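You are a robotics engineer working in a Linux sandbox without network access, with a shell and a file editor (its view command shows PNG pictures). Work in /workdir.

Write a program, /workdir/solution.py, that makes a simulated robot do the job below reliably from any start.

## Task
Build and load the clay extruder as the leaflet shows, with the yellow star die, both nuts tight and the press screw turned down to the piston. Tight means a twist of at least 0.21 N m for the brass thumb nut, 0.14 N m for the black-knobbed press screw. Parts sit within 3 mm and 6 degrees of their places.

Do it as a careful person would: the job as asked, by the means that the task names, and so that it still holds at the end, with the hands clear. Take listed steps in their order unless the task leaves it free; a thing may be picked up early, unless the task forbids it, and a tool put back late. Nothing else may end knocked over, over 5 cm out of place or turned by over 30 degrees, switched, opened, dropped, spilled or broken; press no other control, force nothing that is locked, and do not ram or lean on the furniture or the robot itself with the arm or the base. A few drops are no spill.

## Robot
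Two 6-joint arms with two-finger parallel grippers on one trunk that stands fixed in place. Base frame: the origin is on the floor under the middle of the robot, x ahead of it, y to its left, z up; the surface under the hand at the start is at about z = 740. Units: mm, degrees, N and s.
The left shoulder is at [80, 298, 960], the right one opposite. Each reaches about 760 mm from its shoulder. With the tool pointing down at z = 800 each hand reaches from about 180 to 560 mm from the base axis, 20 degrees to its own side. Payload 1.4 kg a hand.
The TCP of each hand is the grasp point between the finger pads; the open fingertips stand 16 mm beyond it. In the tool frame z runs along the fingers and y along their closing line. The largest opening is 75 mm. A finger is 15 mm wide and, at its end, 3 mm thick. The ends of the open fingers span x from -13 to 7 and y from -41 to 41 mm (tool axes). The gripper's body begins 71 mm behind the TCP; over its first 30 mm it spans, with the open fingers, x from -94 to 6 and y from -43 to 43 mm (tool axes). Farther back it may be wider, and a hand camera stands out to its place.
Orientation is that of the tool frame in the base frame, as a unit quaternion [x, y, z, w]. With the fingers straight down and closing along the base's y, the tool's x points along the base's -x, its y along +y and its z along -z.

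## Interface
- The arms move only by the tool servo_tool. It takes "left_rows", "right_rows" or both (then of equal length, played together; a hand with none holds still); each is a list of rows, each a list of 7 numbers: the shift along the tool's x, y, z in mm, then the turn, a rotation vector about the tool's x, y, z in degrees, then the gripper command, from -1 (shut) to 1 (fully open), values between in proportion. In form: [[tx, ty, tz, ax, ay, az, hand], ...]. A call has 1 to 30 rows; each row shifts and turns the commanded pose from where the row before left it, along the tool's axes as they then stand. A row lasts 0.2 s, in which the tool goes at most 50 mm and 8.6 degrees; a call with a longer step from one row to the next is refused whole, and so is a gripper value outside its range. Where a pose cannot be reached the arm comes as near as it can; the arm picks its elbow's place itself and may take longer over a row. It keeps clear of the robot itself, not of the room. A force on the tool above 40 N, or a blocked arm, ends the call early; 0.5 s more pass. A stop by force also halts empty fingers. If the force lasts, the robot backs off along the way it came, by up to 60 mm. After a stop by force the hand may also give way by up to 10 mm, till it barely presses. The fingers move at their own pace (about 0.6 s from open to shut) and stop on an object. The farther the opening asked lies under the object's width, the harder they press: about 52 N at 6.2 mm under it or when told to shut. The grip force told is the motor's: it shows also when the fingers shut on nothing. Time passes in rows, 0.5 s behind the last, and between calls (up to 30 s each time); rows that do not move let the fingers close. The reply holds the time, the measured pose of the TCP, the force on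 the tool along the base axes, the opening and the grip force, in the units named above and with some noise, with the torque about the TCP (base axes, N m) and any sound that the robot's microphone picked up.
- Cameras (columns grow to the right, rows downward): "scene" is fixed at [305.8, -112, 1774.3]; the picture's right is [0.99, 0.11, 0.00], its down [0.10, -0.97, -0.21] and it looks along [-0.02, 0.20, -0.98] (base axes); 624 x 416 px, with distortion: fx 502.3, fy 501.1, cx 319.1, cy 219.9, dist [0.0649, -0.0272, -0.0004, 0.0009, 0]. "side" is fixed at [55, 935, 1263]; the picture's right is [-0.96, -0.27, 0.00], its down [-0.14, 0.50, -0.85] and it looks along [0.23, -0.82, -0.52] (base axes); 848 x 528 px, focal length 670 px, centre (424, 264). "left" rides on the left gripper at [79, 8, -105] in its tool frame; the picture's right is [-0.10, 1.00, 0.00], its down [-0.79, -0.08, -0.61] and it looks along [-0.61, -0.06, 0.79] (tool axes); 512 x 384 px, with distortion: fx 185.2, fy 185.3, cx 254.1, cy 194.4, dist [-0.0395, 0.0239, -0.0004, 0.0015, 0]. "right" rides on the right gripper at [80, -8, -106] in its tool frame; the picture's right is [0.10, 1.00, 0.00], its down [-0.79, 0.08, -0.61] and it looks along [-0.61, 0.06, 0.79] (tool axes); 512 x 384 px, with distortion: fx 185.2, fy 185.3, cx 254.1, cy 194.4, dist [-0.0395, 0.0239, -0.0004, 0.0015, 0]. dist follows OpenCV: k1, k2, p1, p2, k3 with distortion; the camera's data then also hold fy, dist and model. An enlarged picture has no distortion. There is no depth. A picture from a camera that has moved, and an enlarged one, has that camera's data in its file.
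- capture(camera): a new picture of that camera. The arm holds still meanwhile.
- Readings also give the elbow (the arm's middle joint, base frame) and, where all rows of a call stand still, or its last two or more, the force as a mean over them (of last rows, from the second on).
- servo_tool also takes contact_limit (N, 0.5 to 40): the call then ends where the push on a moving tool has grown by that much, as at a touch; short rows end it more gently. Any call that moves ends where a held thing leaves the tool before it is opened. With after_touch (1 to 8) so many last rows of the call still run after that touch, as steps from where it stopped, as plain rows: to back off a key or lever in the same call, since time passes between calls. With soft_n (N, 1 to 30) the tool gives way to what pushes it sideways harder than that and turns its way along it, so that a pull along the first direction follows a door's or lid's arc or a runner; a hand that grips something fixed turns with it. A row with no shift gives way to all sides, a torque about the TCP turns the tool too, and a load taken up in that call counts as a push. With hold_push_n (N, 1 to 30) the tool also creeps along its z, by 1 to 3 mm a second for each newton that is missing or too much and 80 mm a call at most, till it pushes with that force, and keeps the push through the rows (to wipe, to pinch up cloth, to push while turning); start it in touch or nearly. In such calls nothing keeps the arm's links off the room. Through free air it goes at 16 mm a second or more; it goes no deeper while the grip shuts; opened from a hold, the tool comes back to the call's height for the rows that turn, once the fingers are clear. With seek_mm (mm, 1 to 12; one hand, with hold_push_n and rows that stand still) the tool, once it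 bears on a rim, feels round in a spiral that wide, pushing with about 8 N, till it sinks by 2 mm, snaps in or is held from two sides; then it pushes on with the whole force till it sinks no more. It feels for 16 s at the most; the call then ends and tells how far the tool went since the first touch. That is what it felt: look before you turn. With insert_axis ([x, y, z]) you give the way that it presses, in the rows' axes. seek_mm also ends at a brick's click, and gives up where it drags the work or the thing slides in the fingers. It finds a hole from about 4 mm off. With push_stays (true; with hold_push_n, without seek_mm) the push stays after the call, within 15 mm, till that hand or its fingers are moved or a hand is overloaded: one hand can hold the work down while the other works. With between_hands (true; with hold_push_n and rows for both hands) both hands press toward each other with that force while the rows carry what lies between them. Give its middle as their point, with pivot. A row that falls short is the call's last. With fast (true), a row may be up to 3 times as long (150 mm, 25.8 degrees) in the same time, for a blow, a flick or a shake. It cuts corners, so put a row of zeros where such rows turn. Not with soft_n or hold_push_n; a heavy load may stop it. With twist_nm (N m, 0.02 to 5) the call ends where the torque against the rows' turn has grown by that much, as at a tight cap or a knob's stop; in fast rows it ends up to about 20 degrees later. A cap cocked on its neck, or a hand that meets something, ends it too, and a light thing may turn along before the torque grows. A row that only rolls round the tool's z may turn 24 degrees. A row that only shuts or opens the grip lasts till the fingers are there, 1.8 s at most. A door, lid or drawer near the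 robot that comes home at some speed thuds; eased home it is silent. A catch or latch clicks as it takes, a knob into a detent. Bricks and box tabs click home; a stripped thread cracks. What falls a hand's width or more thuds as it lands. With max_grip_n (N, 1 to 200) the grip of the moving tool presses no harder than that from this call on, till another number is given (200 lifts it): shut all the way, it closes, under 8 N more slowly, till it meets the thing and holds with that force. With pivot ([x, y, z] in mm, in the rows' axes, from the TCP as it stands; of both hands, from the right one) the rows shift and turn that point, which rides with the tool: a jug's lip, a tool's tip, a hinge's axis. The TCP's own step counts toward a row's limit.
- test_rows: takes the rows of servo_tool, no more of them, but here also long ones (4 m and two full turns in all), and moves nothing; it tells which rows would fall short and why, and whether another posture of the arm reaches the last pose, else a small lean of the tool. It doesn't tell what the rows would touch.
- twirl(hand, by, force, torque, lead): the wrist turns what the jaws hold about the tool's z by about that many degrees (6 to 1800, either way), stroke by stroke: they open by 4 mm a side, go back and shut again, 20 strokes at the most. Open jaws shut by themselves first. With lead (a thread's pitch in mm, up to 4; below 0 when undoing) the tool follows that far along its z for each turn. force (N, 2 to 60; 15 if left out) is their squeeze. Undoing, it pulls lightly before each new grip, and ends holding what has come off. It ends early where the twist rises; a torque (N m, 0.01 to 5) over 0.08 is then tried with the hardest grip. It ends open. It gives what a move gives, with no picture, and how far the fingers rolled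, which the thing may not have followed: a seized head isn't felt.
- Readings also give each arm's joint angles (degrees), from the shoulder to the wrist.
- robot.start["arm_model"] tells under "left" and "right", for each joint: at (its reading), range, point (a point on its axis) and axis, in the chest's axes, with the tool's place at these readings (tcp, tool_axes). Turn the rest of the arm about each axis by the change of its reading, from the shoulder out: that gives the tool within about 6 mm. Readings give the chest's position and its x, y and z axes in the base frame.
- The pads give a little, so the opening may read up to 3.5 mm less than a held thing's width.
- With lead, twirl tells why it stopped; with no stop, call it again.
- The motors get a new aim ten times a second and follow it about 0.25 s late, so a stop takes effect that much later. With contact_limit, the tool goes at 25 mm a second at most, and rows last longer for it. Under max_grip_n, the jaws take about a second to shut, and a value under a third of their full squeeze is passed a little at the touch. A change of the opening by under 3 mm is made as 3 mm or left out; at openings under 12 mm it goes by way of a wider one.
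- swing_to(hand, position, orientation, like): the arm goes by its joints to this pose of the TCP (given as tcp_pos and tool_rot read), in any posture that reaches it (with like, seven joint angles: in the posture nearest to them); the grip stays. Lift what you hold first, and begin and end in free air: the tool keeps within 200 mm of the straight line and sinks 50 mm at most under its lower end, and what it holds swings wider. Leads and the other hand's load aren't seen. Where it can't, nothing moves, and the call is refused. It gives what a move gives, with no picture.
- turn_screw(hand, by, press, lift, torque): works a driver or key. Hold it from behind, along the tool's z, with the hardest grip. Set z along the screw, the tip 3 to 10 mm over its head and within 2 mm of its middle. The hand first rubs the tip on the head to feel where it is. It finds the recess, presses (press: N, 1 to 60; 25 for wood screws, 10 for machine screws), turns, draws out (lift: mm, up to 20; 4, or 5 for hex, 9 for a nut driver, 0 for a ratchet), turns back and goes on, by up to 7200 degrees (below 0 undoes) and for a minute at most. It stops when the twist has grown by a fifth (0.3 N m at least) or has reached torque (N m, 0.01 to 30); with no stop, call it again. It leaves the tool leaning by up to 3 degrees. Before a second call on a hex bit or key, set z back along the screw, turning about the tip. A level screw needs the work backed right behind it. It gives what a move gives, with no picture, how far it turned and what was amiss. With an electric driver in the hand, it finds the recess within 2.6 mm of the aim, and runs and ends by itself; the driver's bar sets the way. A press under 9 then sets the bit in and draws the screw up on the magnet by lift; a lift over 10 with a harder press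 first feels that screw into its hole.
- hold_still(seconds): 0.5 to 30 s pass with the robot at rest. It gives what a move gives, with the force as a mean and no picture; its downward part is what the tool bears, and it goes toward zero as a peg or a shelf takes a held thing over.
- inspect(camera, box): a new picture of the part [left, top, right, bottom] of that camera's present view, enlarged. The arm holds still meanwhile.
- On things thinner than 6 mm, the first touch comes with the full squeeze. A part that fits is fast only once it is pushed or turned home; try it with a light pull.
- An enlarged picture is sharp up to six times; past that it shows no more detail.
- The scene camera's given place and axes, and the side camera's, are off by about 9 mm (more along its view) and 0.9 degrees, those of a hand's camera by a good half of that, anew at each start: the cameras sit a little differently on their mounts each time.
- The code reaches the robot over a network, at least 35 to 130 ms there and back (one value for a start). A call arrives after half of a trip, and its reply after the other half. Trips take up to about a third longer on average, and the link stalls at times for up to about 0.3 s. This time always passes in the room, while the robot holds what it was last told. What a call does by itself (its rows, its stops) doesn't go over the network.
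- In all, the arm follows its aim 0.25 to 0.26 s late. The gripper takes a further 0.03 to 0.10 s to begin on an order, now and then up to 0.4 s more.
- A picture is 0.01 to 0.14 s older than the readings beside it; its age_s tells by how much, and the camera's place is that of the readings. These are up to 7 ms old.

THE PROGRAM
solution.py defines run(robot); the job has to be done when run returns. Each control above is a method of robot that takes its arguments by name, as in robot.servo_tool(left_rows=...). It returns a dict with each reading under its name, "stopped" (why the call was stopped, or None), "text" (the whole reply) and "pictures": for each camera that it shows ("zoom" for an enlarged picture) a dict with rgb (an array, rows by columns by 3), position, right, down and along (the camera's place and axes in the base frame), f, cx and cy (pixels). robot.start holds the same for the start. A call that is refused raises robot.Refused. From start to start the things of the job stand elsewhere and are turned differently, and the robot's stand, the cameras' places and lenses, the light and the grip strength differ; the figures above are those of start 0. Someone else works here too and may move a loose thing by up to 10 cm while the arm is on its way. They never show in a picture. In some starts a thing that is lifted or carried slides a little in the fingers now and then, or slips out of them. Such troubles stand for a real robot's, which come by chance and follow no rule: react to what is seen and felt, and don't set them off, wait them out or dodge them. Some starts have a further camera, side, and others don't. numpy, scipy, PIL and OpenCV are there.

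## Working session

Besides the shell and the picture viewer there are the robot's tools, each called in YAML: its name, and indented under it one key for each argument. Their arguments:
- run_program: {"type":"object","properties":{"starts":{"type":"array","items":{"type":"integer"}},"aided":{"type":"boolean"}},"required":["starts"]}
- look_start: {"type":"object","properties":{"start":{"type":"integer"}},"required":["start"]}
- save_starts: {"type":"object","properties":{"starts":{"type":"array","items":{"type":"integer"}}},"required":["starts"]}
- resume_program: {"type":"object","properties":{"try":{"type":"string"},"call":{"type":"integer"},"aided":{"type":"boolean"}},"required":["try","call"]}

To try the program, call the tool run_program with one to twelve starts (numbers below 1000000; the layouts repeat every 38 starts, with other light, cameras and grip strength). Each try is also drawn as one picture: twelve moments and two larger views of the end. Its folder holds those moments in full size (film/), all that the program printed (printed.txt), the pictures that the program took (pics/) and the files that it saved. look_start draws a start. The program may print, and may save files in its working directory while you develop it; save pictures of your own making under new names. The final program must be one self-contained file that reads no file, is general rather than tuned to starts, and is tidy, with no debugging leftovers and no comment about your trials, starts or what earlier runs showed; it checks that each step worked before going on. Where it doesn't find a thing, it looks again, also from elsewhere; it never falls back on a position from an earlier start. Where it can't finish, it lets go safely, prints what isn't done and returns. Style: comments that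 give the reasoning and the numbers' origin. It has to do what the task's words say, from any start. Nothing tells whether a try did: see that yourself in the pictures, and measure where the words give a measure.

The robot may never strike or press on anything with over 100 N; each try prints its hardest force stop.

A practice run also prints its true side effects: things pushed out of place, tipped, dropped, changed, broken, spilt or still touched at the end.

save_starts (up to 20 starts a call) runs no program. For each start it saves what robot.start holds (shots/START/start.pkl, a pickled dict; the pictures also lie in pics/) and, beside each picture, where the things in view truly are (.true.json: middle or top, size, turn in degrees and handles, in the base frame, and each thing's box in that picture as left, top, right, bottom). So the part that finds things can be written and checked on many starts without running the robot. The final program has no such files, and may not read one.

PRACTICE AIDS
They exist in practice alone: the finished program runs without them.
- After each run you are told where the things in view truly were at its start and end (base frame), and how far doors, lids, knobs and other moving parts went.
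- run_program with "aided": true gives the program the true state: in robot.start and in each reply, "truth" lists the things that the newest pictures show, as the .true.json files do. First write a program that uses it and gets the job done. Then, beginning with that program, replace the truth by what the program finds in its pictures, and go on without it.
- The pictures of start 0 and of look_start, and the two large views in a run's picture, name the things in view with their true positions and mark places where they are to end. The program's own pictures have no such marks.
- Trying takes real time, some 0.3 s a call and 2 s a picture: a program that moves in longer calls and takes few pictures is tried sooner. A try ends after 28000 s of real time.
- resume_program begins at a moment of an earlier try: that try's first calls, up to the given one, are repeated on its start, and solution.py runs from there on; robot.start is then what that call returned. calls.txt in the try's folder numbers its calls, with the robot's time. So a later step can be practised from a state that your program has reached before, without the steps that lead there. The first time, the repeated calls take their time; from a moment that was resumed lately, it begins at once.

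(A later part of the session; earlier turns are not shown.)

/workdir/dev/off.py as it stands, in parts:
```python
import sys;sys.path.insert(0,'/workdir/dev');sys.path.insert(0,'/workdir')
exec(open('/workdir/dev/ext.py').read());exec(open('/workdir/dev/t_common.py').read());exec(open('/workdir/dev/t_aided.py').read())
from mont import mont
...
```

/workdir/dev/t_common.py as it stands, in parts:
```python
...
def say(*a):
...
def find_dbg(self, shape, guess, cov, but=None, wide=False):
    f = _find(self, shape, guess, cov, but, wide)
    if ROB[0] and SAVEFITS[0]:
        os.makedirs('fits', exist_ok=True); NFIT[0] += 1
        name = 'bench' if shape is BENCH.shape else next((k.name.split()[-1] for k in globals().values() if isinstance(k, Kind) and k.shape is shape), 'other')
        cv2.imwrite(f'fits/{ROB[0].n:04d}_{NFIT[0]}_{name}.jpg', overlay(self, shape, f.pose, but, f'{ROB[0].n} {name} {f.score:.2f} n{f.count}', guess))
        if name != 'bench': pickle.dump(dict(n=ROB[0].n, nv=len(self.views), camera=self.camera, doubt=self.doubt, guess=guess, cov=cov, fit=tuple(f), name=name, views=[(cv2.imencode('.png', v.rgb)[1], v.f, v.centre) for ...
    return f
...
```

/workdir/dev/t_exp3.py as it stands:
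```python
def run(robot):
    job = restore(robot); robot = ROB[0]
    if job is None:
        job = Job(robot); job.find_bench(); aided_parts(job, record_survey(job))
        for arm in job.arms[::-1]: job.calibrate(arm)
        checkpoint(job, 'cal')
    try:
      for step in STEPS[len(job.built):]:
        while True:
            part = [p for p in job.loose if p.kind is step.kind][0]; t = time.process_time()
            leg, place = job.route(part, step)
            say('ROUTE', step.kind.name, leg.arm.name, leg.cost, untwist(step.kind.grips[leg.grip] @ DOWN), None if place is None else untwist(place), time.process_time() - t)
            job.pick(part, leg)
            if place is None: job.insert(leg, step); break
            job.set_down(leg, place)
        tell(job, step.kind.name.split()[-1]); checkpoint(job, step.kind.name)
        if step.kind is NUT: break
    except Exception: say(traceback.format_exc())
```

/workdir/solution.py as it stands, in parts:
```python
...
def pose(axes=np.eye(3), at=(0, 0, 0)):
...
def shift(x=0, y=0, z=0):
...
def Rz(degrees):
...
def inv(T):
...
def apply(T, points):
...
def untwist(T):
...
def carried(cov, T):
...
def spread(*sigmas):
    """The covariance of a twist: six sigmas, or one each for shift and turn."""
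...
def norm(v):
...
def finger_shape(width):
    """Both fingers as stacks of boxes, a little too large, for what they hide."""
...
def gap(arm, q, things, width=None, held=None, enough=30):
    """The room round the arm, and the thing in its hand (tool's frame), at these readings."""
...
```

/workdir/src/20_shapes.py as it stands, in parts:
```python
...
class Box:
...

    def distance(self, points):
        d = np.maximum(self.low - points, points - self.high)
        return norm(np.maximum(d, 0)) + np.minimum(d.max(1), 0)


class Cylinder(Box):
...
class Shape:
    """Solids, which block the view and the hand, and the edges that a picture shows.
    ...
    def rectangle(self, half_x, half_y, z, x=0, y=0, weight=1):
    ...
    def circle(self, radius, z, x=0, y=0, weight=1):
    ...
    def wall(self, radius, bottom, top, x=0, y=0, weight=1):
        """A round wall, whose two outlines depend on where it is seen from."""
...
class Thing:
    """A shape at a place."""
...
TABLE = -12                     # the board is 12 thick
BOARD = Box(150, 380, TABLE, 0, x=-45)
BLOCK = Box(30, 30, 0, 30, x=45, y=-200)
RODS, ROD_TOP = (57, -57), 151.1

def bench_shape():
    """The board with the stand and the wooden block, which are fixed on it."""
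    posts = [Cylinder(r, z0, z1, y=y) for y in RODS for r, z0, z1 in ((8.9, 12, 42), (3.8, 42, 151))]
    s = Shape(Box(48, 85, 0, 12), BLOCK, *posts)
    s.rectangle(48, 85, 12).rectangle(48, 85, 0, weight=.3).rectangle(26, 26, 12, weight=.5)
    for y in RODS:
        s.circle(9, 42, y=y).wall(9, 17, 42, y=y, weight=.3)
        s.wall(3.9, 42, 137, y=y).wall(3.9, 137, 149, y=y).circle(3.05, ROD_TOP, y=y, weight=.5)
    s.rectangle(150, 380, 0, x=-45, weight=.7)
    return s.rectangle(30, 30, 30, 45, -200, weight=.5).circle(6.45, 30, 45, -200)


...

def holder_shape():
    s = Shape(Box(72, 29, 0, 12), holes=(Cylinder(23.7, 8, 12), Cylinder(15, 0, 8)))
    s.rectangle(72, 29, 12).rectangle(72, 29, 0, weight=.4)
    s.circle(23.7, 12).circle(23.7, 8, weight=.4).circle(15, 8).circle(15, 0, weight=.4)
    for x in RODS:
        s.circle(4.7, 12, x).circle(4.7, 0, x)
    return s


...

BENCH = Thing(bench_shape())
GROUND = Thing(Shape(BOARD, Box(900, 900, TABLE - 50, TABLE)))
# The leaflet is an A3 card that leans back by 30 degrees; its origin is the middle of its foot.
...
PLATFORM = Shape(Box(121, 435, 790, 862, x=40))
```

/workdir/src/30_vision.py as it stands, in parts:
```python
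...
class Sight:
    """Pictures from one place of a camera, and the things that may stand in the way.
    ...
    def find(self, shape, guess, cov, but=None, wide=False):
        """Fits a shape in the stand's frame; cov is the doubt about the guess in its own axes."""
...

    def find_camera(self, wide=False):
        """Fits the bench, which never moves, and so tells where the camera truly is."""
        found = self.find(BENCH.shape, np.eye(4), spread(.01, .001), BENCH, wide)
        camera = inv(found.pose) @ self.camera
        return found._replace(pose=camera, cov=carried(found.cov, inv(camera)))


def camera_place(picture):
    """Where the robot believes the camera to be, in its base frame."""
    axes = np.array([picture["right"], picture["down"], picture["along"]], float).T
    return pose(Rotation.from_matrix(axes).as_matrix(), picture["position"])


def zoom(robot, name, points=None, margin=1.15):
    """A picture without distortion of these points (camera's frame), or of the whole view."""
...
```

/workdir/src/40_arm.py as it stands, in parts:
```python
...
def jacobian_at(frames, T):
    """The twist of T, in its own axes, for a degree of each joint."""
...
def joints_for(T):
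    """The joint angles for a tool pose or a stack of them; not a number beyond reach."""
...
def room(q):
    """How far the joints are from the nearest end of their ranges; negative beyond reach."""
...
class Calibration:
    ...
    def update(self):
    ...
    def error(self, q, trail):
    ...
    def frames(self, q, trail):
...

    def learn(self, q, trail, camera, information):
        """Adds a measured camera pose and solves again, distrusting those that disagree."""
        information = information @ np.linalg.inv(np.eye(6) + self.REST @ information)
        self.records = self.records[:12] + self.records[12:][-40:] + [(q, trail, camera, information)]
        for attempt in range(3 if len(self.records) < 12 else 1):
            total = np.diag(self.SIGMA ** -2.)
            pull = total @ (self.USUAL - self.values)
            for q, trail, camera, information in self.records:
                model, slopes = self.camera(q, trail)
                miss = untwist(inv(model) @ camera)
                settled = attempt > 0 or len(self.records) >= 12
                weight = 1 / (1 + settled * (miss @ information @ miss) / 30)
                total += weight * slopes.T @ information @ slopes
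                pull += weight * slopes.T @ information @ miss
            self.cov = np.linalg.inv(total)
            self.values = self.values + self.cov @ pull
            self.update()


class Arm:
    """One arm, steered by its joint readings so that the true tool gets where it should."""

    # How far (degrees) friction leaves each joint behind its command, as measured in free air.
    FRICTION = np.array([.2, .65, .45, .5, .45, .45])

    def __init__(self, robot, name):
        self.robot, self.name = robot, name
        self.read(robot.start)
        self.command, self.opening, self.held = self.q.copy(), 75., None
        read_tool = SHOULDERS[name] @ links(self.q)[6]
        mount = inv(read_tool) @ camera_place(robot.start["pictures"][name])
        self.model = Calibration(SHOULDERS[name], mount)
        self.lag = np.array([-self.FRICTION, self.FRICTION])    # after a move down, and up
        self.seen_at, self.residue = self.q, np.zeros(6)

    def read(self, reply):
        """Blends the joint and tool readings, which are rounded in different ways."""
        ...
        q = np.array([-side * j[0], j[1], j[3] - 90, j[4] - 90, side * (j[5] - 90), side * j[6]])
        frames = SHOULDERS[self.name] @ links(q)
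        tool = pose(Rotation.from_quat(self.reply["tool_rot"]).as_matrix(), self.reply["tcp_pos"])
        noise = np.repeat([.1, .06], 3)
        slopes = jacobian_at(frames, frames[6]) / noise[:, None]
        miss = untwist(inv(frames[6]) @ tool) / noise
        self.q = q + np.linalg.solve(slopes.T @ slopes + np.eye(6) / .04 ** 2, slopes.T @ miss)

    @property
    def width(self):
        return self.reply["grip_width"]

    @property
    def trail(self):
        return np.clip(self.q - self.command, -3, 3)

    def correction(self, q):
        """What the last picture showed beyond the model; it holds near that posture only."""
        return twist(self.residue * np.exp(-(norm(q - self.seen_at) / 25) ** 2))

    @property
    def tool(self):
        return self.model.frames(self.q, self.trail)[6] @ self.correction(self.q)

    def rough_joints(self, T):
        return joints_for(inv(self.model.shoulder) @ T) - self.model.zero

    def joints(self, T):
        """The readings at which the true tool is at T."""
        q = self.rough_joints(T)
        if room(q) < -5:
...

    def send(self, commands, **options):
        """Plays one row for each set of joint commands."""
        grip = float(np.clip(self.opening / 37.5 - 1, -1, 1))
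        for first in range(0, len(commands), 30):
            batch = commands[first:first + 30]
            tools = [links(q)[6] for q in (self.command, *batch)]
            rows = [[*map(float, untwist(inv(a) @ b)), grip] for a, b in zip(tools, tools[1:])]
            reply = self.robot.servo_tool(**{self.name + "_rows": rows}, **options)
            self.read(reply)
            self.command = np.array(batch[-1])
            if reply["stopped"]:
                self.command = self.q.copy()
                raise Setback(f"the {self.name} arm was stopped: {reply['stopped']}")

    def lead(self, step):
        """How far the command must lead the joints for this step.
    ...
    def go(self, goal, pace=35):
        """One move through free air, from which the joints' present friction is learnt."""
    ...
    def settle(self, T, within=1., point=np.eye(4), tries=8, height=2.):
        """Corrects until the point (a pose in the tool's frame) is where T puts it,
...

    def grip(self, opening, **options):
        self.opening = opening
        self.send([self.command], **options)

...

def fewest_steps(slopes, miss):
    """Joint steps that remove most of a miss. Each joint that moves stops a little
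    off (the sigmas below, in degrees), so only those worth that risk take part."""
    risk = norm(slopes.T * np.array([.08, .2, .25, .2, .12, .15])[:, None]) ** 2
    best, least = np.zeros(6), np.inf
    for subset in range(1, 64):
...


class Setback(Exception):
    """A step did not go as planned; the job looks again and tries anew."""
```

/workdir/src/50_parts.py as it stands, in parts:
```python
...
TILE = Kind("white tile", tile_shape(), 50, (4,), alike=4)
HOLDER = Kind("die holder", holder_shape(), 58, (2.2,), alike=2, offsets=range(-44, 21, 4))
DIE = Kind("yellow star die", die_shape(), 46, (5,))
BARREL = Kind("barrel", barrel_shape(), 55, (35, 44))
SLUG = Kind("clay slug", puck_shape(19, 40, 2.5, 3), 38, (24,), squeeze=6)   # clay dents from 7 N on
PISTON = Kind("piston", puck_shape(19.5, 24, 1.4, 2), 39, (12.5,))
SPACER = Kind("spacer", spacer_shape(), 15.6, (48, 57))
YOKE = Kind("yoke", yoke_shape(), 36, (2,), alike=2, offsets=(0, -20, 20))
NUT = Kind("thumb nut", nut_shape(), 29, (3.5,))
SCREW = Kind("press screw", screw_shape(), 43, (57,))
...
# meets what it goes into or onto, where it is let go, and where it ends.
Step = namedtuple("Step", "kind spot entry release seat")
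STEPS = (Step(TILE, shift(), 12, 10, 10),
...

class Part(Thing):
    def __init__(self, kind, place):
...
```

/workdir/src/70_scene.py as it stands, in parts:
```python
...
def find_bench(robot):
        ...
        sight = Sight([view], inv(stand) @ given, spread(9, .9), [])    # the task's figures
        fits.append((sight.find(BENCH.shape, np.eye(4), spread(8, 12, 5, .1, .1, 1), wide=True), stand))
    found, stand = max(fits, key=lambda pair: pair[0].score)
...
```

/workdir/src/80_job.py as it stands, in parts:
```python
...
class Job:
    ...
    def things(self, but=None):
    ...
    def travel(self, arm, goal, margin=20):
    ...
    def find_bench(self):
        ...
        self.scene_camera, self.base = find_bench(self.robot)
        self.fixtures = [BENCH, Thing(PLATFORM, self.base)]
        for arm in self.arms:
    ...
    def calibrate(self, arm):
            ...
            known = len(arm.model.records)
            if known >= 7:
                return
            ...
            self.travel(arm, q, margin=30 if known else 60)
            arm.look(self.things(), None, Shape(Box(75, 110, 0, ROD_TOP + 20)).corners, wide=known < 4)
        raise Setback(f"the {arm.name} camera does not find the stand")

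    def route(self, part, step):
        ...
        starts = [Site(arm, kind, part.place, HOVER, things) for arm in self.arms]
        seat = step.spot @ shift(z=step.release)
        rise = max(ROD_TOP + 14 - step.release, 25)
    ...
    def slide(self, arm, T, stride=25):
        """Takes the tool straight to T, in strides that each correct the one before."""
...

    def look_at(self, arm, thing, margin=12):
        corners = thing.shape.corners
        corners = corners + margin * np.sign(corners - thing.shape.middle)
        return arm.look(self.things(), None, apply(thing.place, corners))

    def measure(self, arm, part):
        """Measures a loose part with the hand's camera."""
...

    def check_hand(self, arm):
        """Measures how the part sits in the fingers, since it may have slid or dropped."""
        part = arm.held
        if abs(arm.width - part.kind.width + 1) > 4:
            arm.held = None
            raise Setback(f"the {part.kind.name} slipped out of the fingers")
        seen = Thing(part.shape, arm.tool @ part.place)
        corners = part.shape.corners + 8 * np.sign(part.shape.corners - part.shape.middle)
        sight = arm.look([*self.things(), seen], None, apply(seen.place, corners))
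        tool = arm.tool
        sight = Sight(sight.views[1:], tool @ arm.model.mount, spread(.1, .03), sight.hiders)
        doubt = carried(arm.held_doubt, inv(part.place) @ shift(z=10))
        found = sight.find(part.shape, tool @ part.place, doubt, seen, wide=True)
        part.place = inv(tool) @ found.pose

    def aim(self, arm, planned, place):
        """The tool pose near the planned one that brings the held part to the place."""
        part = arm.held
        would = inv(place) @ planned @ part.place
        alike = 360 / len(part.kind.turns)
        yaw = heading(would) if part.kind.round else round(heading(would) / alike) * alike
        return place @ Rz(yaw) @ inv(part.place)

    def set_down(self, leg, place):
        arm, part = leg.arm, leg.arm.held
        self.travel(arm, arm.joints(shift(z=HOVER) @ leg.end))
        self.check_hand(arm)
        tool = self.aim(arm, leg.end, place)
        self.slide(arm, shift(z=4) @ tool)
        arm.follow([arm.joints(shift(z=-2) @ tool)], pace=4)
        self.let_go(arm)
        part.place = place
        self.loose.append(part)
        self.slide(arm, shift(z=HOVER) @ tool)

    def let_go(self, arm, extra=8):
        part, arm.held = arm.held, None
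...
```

View /tmp/m.png

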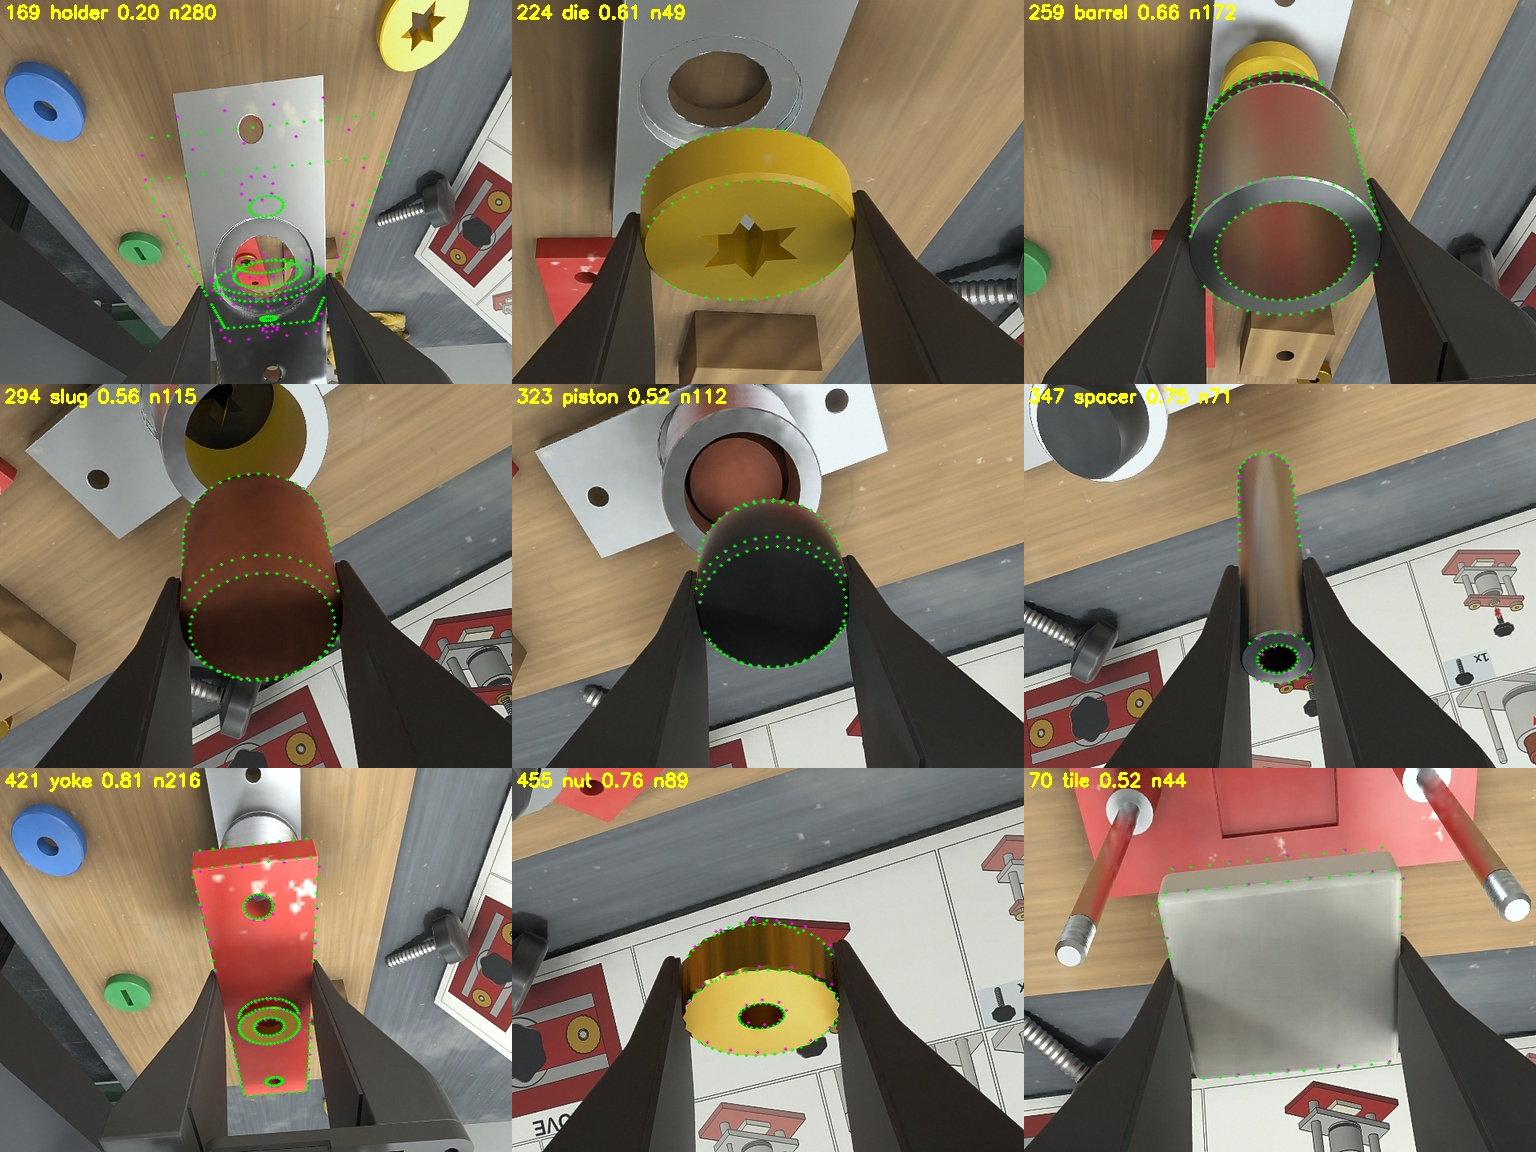

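```bash
cd /workdir && python3 - <<'E'
import re
def sub(f,a,b,n=1):
    s=open(f).read(); assert a in s,(f,a); open(f,'w').write(s.replace(a,b,n))
def between(f,a,b,new):
    s=open(f).read(); i=s.index(a); j=s.index(b,i) if b else len(s); open(f,'w').write(s[:i]+new+s[j:])
between('src/20_shapes.py','def bench_shape():','def holder_shape','''def stand_shape():
    posts = [Cylinder(r, z0, z1, y=y) for y in RODS for r, z0, z1 in ((8.9, 12, 42), (3.8, 42, 151))]
    s = Shape(Box(48, 85, 0, 12), *posts)
    s.rectangle(48, 85, 12).rectangle(48, 85, 0, weight=.3).rectangle(26, 26, 12, weight=.5)
    for y in RODS:
        s.circle(9, 42, y=y).wall(9, 17, 42, y=y, weight=.3)
        s.wall(3.9, 42, 137, y=y).wall(3.9, 137, 149, y=y).circle(3.05, ROD_TOP, y=y, weight=.5)
    return s


def bench_shape():
    """The board with its wooden block, and the stand where it is at the start."""
    stand = stand_shape()
    s = Shape(BLOCK, *stand.solids)
    s.fixed, s.walls = stand.fixed, stand.walls
    s.rectangle(150, 380, 0, x=-45, weight=.7)
    return s.rectangle(30, 30, 30, 45, -200, weight=.5).circle(6.45, 30, 45, -200)


def tile_shape():
    s = Shape(Box(24.3, 24.3, .8, 11.5))
    return s.rectangle(24.6, 24.6, 11.7).rectangle(24.6, 24.6, .6, weight=.7)


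''')
sub('src/20_shapes.py','BENCH = Thing(bench_shape())\nGROUND = Thing(Shape(BOARD, Box(900, 900, TABLE - 50, TABLE)))','STAND, BENCH = stand_shape(), bench_shape()\nGROUND = Thing(Shape(BOARD, Box(900, 900, TABLE - 50, TABLE)))')
between('src/30_vision.py','    def find_camera','def camera_place','''    def find_camera(self, wide=False):
        """Fits the bench, before anything is touched, and so tells where the camera truly is."""
        found = self.find(BENCH, np.eye(4), spread(.01, .001), wide=wide)
        camera = inv(found.pose) @ self.camera
        return found._replace(pose=camera, cov=carried(found.cov, inv(camera)))


''')
sub('src/70_scene.py','BENCH.shape','BENCH')
f='src/40_arm.py'
between(f,'    def learn(self','class Arm','''    def learn(self, q, trail, camera, information):
        """Adds a measured camera pose and solves again, distrusting those that disagree."""
        information = information @ np.linalg.inv(np.eye(6) + self.REST @ information)
        self.records.append((q, trail, camera, information))
        for attempt in range(3):
            total = np.diag(self.SIGMA ** -2.)
            pull = total @ (self.USUAL - self.values)
            for q, trail, camera, information in self.records:
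                model, slopes = self.camera(q, trail)
                miss = untwist(inv(model) @ camera)
                weight = 1 / (1 + (miss @ information @ miss) / 30) if attempt else 1
                total += weight * slopes.T @ information @ slopes
                pull += weight * slopes.T @ information @ miss
            self.cov = np.linalg.inv(total)
            self.values = self.values + self.cov @ pull
            self.update()


''')
sub(f,'''.45, .45])

    def __init__(self, robot, name):''','''.45, .45])
    STIFFNESS = np.array([80, 80, 80, 10, 10, 10])      # N m a radian, measured under a known weight

    def __init__(self, robot, name):''')
sub(f,"        self.seen_at, self.residue = self.q, np.zeros(6)\n","")
between(f,'    def correction(self','    def send(','''    @property
    def tool(self):
        return self.model.frames(self.q, self.trail)[6]

    def rough_joints(self, T):
        return joints_for(inv(self.model.shoulder) @ T) - self.model.zero

    def joints(self, T):
        """The readings at which the true tool is at T."""
        q = self.rough_joints(T)
        if room(q) < -3:
            raise Setback("a pose is out of reach")
        return q + self.model.zero - self.model.error(q, self.trail)

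''')
sub(f,'return np.clip(self.q - self.command, -3, 3)','return self.q - self.command')
between(f,'    def grip(self','def fewest_steps','''    def bend(self, wrench, at):
        """How far the command must lead for a force (N) at a point, and a torque (N mm)."""
        slopes = jacobian_at(self.model.frames(self.q, self.trail), pose(at=at))
        torques = np.degrees(slopes[:3].T @ wrench[:3]) + slopes[3:].T @ wrench[3:]
        return np.degrees(torques / 1000 / self.STIFFNESS)

    def bear(self, T, force, at, rows=3):
        """Moves in touch with something: to T, pushing there with the force."""
        goal = self.joints(T)
        command = goal + self.lead(goal - self.q) + self.bend(np.r_[force, 0, 0, 0], at)
        self.send(np.linspace(self.command, command, rows + 1)[1:])

    def relax(self):
        """Takes away what push is left, so that the hand stays put when it lets go."""
        self.send(np.linspace(self.command, self.q + self.lag.mean(0), 3)[1:])

    def grip(self, opening, **options):
        self.opening = opening
        self.send([self.command], **options)

    def look(self, hiders, *regions):
        """Pictures of the regions: each some points, or None for the whole view."""
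        camera, slopes = self.model.camera(self.q, self.trail)
        doubt = 3 * (slopes @ self.model.cov @ slopes.T + self.model.REST)
        views = [zoom(self.robot, self.name, r if r is None else apply(inv(camera), r)) for r in regions]
        return Sight(views, camera, doubt, [*hiders, Thing(finger_shape(round(self.width)), self.tool)])


''')
f='src/50_parts.py'
between(f,'Step = namedtuple','class Part','''# Some go into a part that has play of its own, which is then measured, too.
Step = namedtuple("Step", "kind spot entry release seat into", defaults=[None])
STEPS = (Step(TILE, shift(), 12, 10, 10),
         Step(HOLDER, Rz(90), ROD_TOP, 42, 42),
         Step(DIE, shift(), 54, 50, 50, HOLDER),
         Step(BARREL, shift(), 63, 54, 54, DIE),
         Step(SLUG, shift(), 114, 92.5, 63, BARREL),
         Step(PISTON, shift(), 114, 103, 103, BARREL),
         *(Step(SPACER, shift(y=y), ROD_TOP, 54, 54) for y in RODS),
         Step(YOKE, Rz(90), ROD_TOP, 128, 128),
         *(Step(NUT, shift(y=y), ROD_TOP, 149, 138) for y in RODS),
         Step(SCREW, shift(), 143, 141, 127, YOKE))


''')
f='src/80_job.py'
sub(f,"self.fixtures = [BENCH, Thing(PLATFORM, self.base)]","self.fixtures = [Thing(Shape(BLOCK)), Thing(PLATFORM, self.base)]\n        self.stand = Thing(STAND)\n        self.built = [self.stand]")
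sub(f,"            arm.look(self.things(), None, Shape(Box(75, 110, 0, ROD_TOP + 20)).corners, wide=known < 4)\n","""            sight = arm.look(self.loose, None, Shape(Box(75, 110, 0, ROD_TOP + 20)).corners)
            found = sight.find_camera(wide=known < 4)
            if found.score > .4 and found.count > 30:
                gained = np.linalg.inv(found.cov) - np.linalg.inv(sight.doubt)
                arm.model.learn(arm.q, arm.trail, found.pose, gained)
""")
sub(f,"if known >= 7:","if known >= 8:")
sub(f,"seat = step.spot @ shift(z=step.release)","seat = self.stand.place @ step.spot @ shift(z=step.release)")
between(f,"    def look_at(self","    def measure",'''    def look_at(self, arm, thing, margin=12):
        return arm.look(self.things(), thing.surround(margin))

''')
sub('src/20_shapes.py','''    def distance(self, points):
        return self.shape.distance(apply(inv''','''    def surround(self, margin):
        corners = self.shape.corners
        return apply(self.place, corners + margin * np.sign(corners - self.shape.middle))

    def distance(self, points):
        return self.shape.distance(apply(inv''')
between(f,"    def check_hand","    def aim",'''    def check_hand(self, arm):
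        """Measures how the part sits in the fingers, since it may have slid or dropped."""
        part, tool = arm.held, arm.tool
        if abs(arm.width - part.kind.width + 1) > 4:
            arm.held = None
            raise Setback(f"the {part.kind.name} slipped out of the fingers")
        seen = Thing(part.shape, tool @ part.place)
        sight = arm.look([*self.things(), seen], seen.surround(8))
        sight.doubt = spread(.1, .03)
        doubt = carried(arm.held_doubt, inv(part.place) @ shift(z=10))
        found = sight.find(part.shape, seen.place, doubt, seen, wide=True)
        part.place = inv(tool) @ found.pose

    def find_seat(self, arm, step):
        """Where the held part has to go, measured from where the hand is now."""
        held = Thing(arm.held.shape, arm.tool @ arm.held.place)
        near = Thing(Shape(Box(35, 75, step.entry - 10, step.entry)), self.stand.place)
        sight = arm.look([*self.things(), held], None, near.surround(0))
        found = sight.find(STAND, self.stand.place, spread(1, 1, .2, .05, .05, .5), self.stand)
        if found.score < .4:
            raise Setback("the stand is not where it was")
        for part in self.built[1:]:
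            part.place = found.pose @ inv(self.stand.place) @ part.place
        self.stand.place = found.pose
        seat = found.pose @ step.spot
        sight.doubt = carried(found.cov, inv(sight.camera) @ found.pose)
        for part in self.built[1:]:
            if part.kind is step.into:
                part.place = sight.find(part.shape, part.place, spread(.7, .7, .15, .1, .1, .4), part).pose
                seat[:3, 3] += seat[:3, :2] @ (inv(seat) @ part.place)[:2, 3]
        return seat

''')
between(f,"    def let_go",None,'''    def let_go(self, arm):
        """Opens only as far as there is room: between the rods, fingers would wedge and lift the stand."""
        part, arm.held = arm.held, None
        part.place = arm.tool @ part.place
        arm.relax()
        widths = [min(75, part.kind.width + extra) for extra in (12, 9, 6, 4.5, 3)]
        arm.grip(next((w for w in widths if gap(arm, arm.q, self.things(), w) > 2), widths[-1]))

    def feel_in(self, arm, planned, mouth, depth):
        """Slides the held part to and fro over the mouth, pressing lightly, till it sinks in.

        The arm is least exact along its reach, so the sweeps run that way, each a little further to one side.
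        """
        part = arm.held
        out = (mouth - arm.model.shoulder)[:2, 3]
        out = np.r_[out / norm(out), 0]
        axes = np.array([out, np.cross([0, 0, 1], out), [0, 0, 1]])

        def tool(spot):
            return self.aim(arm, planned, pose(at=spot @ axes) @ mouth)

        def foot():
            return axes @ (arm.tool @ part.place - mouth)[:3, 3]

        def press(spot, drag, rows):
            way = np.r_[(spot - foot())[:2], 0]
            arm.bear(tool(spot), (drag * way / norm(way) - (0, 0, 2.5)) @ axes, mouth[:3, 3], rows)
            say('  press', np.array(spot), drag, 'foot', foot(), 'turn', untwist(tool(spot) @ inv(arm.tool))[3:], np.array(arm.reply['ft_force']))
            return foot()[2] < -.62 * depth

        ok = arm.settle(tool((-1, 0, 5)), 1, part.place, tries=4)
        say('  hover', ok, foot())
        if press((-1, 0, -1), 0, 5):
            return
        drag, end = .8, -2.5 * np.sign(foot()[0])
        for side in (0, .8, .8, -.8, -.8, 1.7, 1.7, -1.7, -1.7, 0):
            for push in range(4):
                if press((end, side, -1), drag, 5 if push == 0 else 3):
                    return
                if foot()[0] / end > .6:
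                    break
                drag = min(drag + .4, 3)
            drag, end = drag - .2, -end
        raise Setback(f"the {part.kind.name} does not go in")

    def insert(self, leg, step):
        arm, part = leg.arm, leg.arm.held
        top = max(ROD_TOP + 14, step.release + 25)
        seat = self.stand.place @ step.spot

        def at(z):
            return self.aim(arm, leg.end, seat @ shift(z=z))

        def foot():
            return (inv(seat) @ arm.tool @ part.place)[:3, 3]

        self.travel(arm, arm.joints(at(top)))
        self.check_hand(arm)
        seat = self.find_seat(arm, step)
        if top > step.entry + 20:
            arm.settle(at(top), 1.5, part.place, height=5)
            self.slide(arm, at(step.entry + 12))
            self.check_hand(arm)
            seat = self.find_seat(arm, step)
        self.feel_in(arm, leg.end, seat @ shift(z=step.entry), min(step.entry - step.release, 4))
        for z in np.linspace(foot()[2], step.release, int(abs(foot()[2] - step.release) / 20) + 2)[1:]:
            arm.bear(at(z), (0, 0, -1 if step.seat == z else 0), at(z)[:3, 3], int(abs(foot()[2] - z) / 5) + 2)
            say('  lower', z, foot(), np.array(arm.reply['ft_force']))
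        if part.kind in (NUT, SCREW):
            return
        tool = arm.tool
        self.let_go(arm)
        self.built.append(part)
        part.place = shift(z=step.seat - (inv(seat) @ part.place)[2, 3]) @ part.place
        self.slide(arm, shift(z=25) @ tool)
        found = self.look_at(arm, part).find(part.shape, part.place, spread(1, 1, 1.5, 1, 1, 1), part, wide=True)
        say('placed', part.kind.name, arm.width, found.score, untwist(inv(self.stand.place) @ found.pose))
        self.slide(arm, shift(z=max(25, top - step.release - 10)) @ tool, 35)
''')
sub('dev/t_common.py',"name = 'bench' if shape is BENCH.shape else","name = 'bench' if shape is BENCH else 'stand' if shape is STAND else")
sub('dev/t_common.py',"if name != 'bench': pickle","if name not in ('bench',): pickle")
sub('dev/t_common.py',"guess=guess, cov=cov,","guess=guess, cov=cov, hid=[(h.shape.solids and [(type(s).__name__, vars(s)) for s in h.shape.solids], h.place) for h in self.hiders if h is not but],")
sub('dev/t_exp3.py',"STEPS[len(job.built):]","STEPS[len(job.built) - 1:]")
s=open('dev/t_aided.py').read()
s+='''_fs = Job.find_seat
def fs(self, arm, step):
    seat = _fs(self, arm, step); say('  seat', untwist(self.stand.place), 'off', (inv(self.stand.place @ step.spot) @ seat)[:2, 3]); return seat
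Job.find_seat = fs
'''
open('dev/t_aided.py','w').write(s)
E
grep -n "BENCH" src/*.py dev/t_*.py; python3 build.py t_common.py t_aided.py t_exp3.py; python3 -m pyflakes solution.py 2>/dev/null | head
```

```text
src/20_shapes.py:224:STAND, BENCH = stand_shape(), bench_shape()
src/30_vision.py:152:        found = self.find(BENCH, np.eye(4), spread(.01, .001), wide=wide)
src/70_scene.py:29:        fits.append((sight.find(BENCH, np.eye(4), spread(8, 12, 5, .1, .1, 1), wide=True), stand))
dev/t_common.py:38:        name = 'bench' if shape is BENCH else 'stand' if shape is STAND else next((k.name.split()[-1] for k in globals().values() if isinstance(k, Kind) and k.shape is shape), 'other')
```

run_program:
  starts: [0,2,4,5]
  aided: true

```text
start 0: the program ran to its end; ended at 197 s after 160 calls; force stops 0; side effects: none; picture: runs/017_start0/film.png
truly, at the start (base frame, mm): white catch tile middle [243.0, 205.0, 758.0], turned -90.0 degrees; silver die holder middle [262.0, 478.0, 758.0], turned 166.0 degrees; yellow star die middle [477.0, 147.0, 758.0], turned -162.0 degrees; aluminium barrel middle [343.0, 285.0, 782.0], turned -90.0 degrees; terracotta clay slug middle [258.0, 340.0, 772.0], turned -169.0 degrees; black piston middle [421.0, 391.0, 764.0], turned -174.0 degrees; steel spacer tube middle [438.0, 280.0, 789.0], turned -90.0 degrees; steel spacer tube middle [438.0, 350.0, 789.0], turned -90.0 degrees; red yoke middle [354.0, -65.0, 759.0], turned 97.0 degrees; brass thumb nut middle [291.0, -203.0, 759.0], turned 71.0 degrees; brass thumb nut middle [465.0, -135.0, 759.0], turned -75.0 degrees; black-knobbed press screw middle [529.0, -16.0, 755.0], turned -2.0 degrees; green strip die middle [238.0, -35.0,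 758.0], turned -90.0 degrees; blue coil die middle [238.0, 125.0, 758.0], turned -90.0 degrees; extruder parts board middle [338.0, 120.0, 761.0], turned -90.0 degrees; red extruder stand middle [383.0, 120.0, 827.0], turned -90.0 degrees
truly, at the end (base frame, mm): white catch tile middle [383.0, 120.0, 767.0], turned -1.0 degrees; silver die holder middle [383.0, 120.0, 800.0], turned 90.0 degrees; yellow star die middle [477.0, 147.0, 758.0], turned -162.0 degrees; aluminium barrel middle [343.0, 285.0, 782.0], turned -90.0 degrees; terracotta clay slug middle [258.0, 340.0, 772.0], turned -169.0 degrees; black piston middle [421.0, 391.0, 764.0], turned -174.0 degrees; steel spacer tube middle [438.0, 280.0, 789.0], turned -90.0 degrees; steel spacer tube middle [438.0, 350.0, 789.0], turned -90.0 degrees; red yoke middle [354.0, -65.0, 759.0], turned 97.0 degrees; brass thumb nut middle [291.0, -203.0, 759.0], turned 71.0 degrees; brass thumb nut middle [465.0, -135.0, 759.0], turned -75.0 degrees; black-knobbed press screw middle [529.0, -16.0, 755.0], turned -2.0 degrees; red extruder stand middle [383.0, 120.0, 827.0], turned -90.0 degrees; extruder parts board middle [338.0, 120.0, 761.0], turned -90.0 degrees; blue coil die middle [238.0, 125.0, 758.0], turned -90.0 degrees; green strip die middle [238.0, -35.0, 758.0], turned -90.0 degrees

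start 2: the program ran to its end; ended at 306 s after 243 calls; force stops 0; side effects: none; picture: runs/017_start2/film.png
truly, at the start (base frame, mm): white catch tile middle [326.0, 220.0, 758.0], turned -178.0 degrees; silver die holder middle [318.0, 410.0, 758.0], turned 109.0 degrees; yellow star die middle [338.0, 45.0, 758.0], turned -90.0 degrees; aluminium barrel middle [443.0, 285.0, 782.0], turned -90.0 degrees; terracotta clay slug middle [572.0, 452.0, 772.0], turned 71.0 degrees; black piston middle [418.0, 406.0, 764.0], turned -176.0 degrees; steel spacer tube middle [538.0, 280.0, 789.0], turned -90.0 degrees; steel spacer tube middle [538.0, 350.0, 789.0], turned -90.0 degrees; red yoke middle [409.0, -56.0, 759.0], turned -77.0 degrees; brass thumb nut middle [309.0, -259.0, 759.0], turned -141.0 degrees; brass thumb nut middle [303.0, -125.0, 759.0], turned 165.0 degrees; black-knobbed press screw middle [493.0, -118.0, 767.0], turned 98.0 degrees; green strip die middle [338.0, -35.0, 758.0], turned -90.0 degrees; blue coil die middle [338.0, 125.0, 758.0], turned -90.0 degrees; extruder parts board middle [438.0, 120.0, 761.0], turned -90.0 degrees; red extruder stand middle [483.0, 120.0, 827.0], turned -90.0 degrees
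truly, at the end (base frame, mm): white catch tile middle [483.0, 121.0, 767.0], turned 180.0 degrees; silver die holder middle [483.0, 121.0, 800.0], turned -90.0 degrees; yellow star die middle [483.0, 121.0, 808.0], turned -60.0 degrees; aluminium barrel middle [482.0, 121.0, 836.0], turned -165.0 degrees; terracotta clay slug middle [532.0, 468.0, 771.0], turned 64.0 degrees; black piston middle [418.0, 406.0, 764.0], turned -176.0 degrees; steel spacer tube middle [538.0, 280.0, 789.0], turned -90.0 degrees; steel spacer tube middle [538.0, 350.0, 789.0], turned -90.0 degrees; red yoke middle [409.0, -56.0, 759.0], turned -77.0 degrees; brass thumb nut middle [309.0, -259.0, 759.0], turned -140.0 degrees; brass thumb nut middle [303.0, -125.0, 759.0], turned 165.0 degrees; black-knobbed press screw middle [488.0, -118.0, 767.0], turned 144.0 degrees; red extruder stand middle [483.0, 120.0, 827.0], turned -90.0 degrees; extruder parts board middle [438.0, 120.0, 761.0], turned -90.0 degrees; blue coil die middle [338.0, 125.0, 758.0], turned -90.0 degrees; extruder leaflet middle [747.0, 76.0, 873.0], turned -85.0 degrees

start 4: the program ran to its end; ended at 175 s after 136 calls; force stops 1, the hardest at 40 N; side effects: ex holder is still touched; picture: runs/017_start4/film.png
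truly, at the start (base frame, mm): white catch tile middle [293.0, 155.0, 758.0], turned -90.0 degrees; silver die holder middle [288.0, 316.0, 758.0], turned 83.0 degrees; yellow star die middle [530.0, 160.0, 758.0], turned 162.0 degrees; aluminium barrel middle [393.0, 235.0, 782.0], turned -90.0 degrees; terracotta clay slug middle [560.0, 361.0, 760.0], turned -7.0 degrees; black piston middle [367.0, 417.0, 764.0], turned -70.0 degrees; steel spacer tube middle [488.0, 230.0, 789.0], turned -90.0 degrees; steel spacer tube middle [488.0, 300.0, 789.0], turned -90.0 degrees; red yoke middle [422.0, -90.0, 759.0], turned -158.0 degrees; brass thumb nut middle [436.0, -200.0, 759.0], turned 79.0 degrees; brass thumb nut middle [273.0, -224.0, 759.0], turned 31.0 degrees; black-knobbed press screw middle [537.0, -5.0, 761.0], turned -16.0 degrees; green strip die middle [288.0, -85.0, 758.0], turned -90.0 degrees; blue coil die middle [288.0, 75.0, 758.0], turned -90.0 degrees; extruder parts board middle [388.0, 70.0, 761.0], turned -90.0 degrees; red extruder stand middle [433.0, 70.0, 827.0], turned -90.0 degrees
truly, at the end (base frame, mm): white catch tile middle [432.0, 70.0, 767.0], turned 0.0 degrees; silver die holder middle [431.0, 70.0, 892.0], turned -90.0 degrees; yellow star die middle [530.0, 160.0, 758.0], turned 162.0 degrees; aluminium barrel middle [393.0, 235.0, 782.0], turned -90.0 degrees; terracotta clay slug middle [560.0, 361.0, 760.0], turned -7.0 degrees; black piston middle [367.0, 417.0, 764.0], turned -70.0 degrees; steel spacer tube middle [488.0, 230.0, 789.0], turned -90.0 degrees; steel spacer tube middle [488.0, 300.0, 789.0], turned -90.0 degrees; red yoke middle [422.0, -90.0, 759.0], turned -158.0 degrees; brass thumb nut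 middle [436.0, -200.0, 759.0], turned 79.0 degrees; brass thumb nut middle [273.0, -224.0, 759.0], turned 31.0 degrees; black-knobbed press screw middle [538.0, -6.0, 761.0], turned -17.0 degrees; red extruder stand middle [432.0, 69.0, 827.0], turned -90.0 degrees; extruder parts board middle [388.0, 70.0, 761.0], turned -90.0 degrees; blue coil die middle [288.0, 75.0, 758.0], turned -90.0 degrees; green strip die middle [288.0, -85.0, 758.0], turned -90.0 degrees

start 5: the program ran to its end; ended at 564 s after 444 calls; force stops 0; side effects: ex nut1 is still touched; picture: runs/017_start5/film.png
truly, at the start (base frame, mm): white catch tile middle [378.0, 155.0, 758.0], turned 1.0 degrees; silver die holder middle [377.0, 359.0, 758.0], turned 140.0 degrees; yellow star die middle [411.0, -5.0, 758.0], turned 28.0 degrees; aluminium barrel middle [449.0, 237.0, 782.0], turned 89.0 degrees; terracotta clay slug middle [495.0, 389.0, 772.0], turned 52.0 degrees; black piston middle [490.0, 489.0, 752.0], turned -173.0 degrees; steel spacer tube middle [588.0, 230.0, 789.0], turned -90.0 degrees; steel spacer tube middle [588.0, 300.0, 789.0], turned -90.0 degrees; red yoke middle [505.0, -114.0, 759.0], turned 93.0 degrees; brass thumb nut middle [566.0, -242.0, 759.0], turned 137.0 degrees; brass thumb nut middle [621.0, -193.0, 759.0], turned -83.0 degrees; black-knobbed press screw middle [607.0, -64.0, 767.0], turned -85.0 degrees; green strip die middle [388.0, -85.0, 758.0], turned -90.0 degrees; blue coil die middle [388.0, 75.0, 758.0], turned -90.0 degrees; extruder parts board middle [488.0, 70.0, 761.0], turned -90.0 degrees; red extruder stand middle [533.0, 70.0, 827.0], turned -90.0 degrees
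truly, at the end (base frame, mm): white catch tile middle [533.0, 70.0, 767.0], turned 0.0 degrees; silver die holder middle [532.0, 71.0, 800.0], turned 90.0 degrees; yellow star die middle [531.0, 71.0, 808.0], turned 45.0 degrees; aluminium barrel middle [531.0, 70.0, 836.0], turned 90.0 degrees; terracotta clay slug middle [531.0, 70.0, 835.0], turned 19.0 degrees; black piston middle [532.0, 70.0, 867.0], turned 136.0 degrees; steel spacer tube middle [533.0, 127.0, 843.0], turned -105.0 degrees; steel spacer tube middle [533.0, 13.0, 843.0], turned -120.0 degrees; red yoke middle [534.0, 71.0, 894.0], turned -90.0 degrees; brass thumb nut middle [533.0, 127.0, 905.0], turned -179.0 degrees; brass thumb nut middle [621.0, -193.0, 759.0], turned -83.0 degrees; black-knobbed press screw middle [605.0, -64.0, 767.0], turned -117.0 degrees; red extruder stand middle [533.0, 70.0, 827.0], turned -90.0 degrees; extruder parts board middle [488.0, 70.0, 761.0], turned -90.0 degrees; blue coil die middle [388.0, 75.0, 758.0], turned -90.0 degrees; extruder leaflet middle [807.0, 60.0, 873.0], turned -81.0 degrees
```

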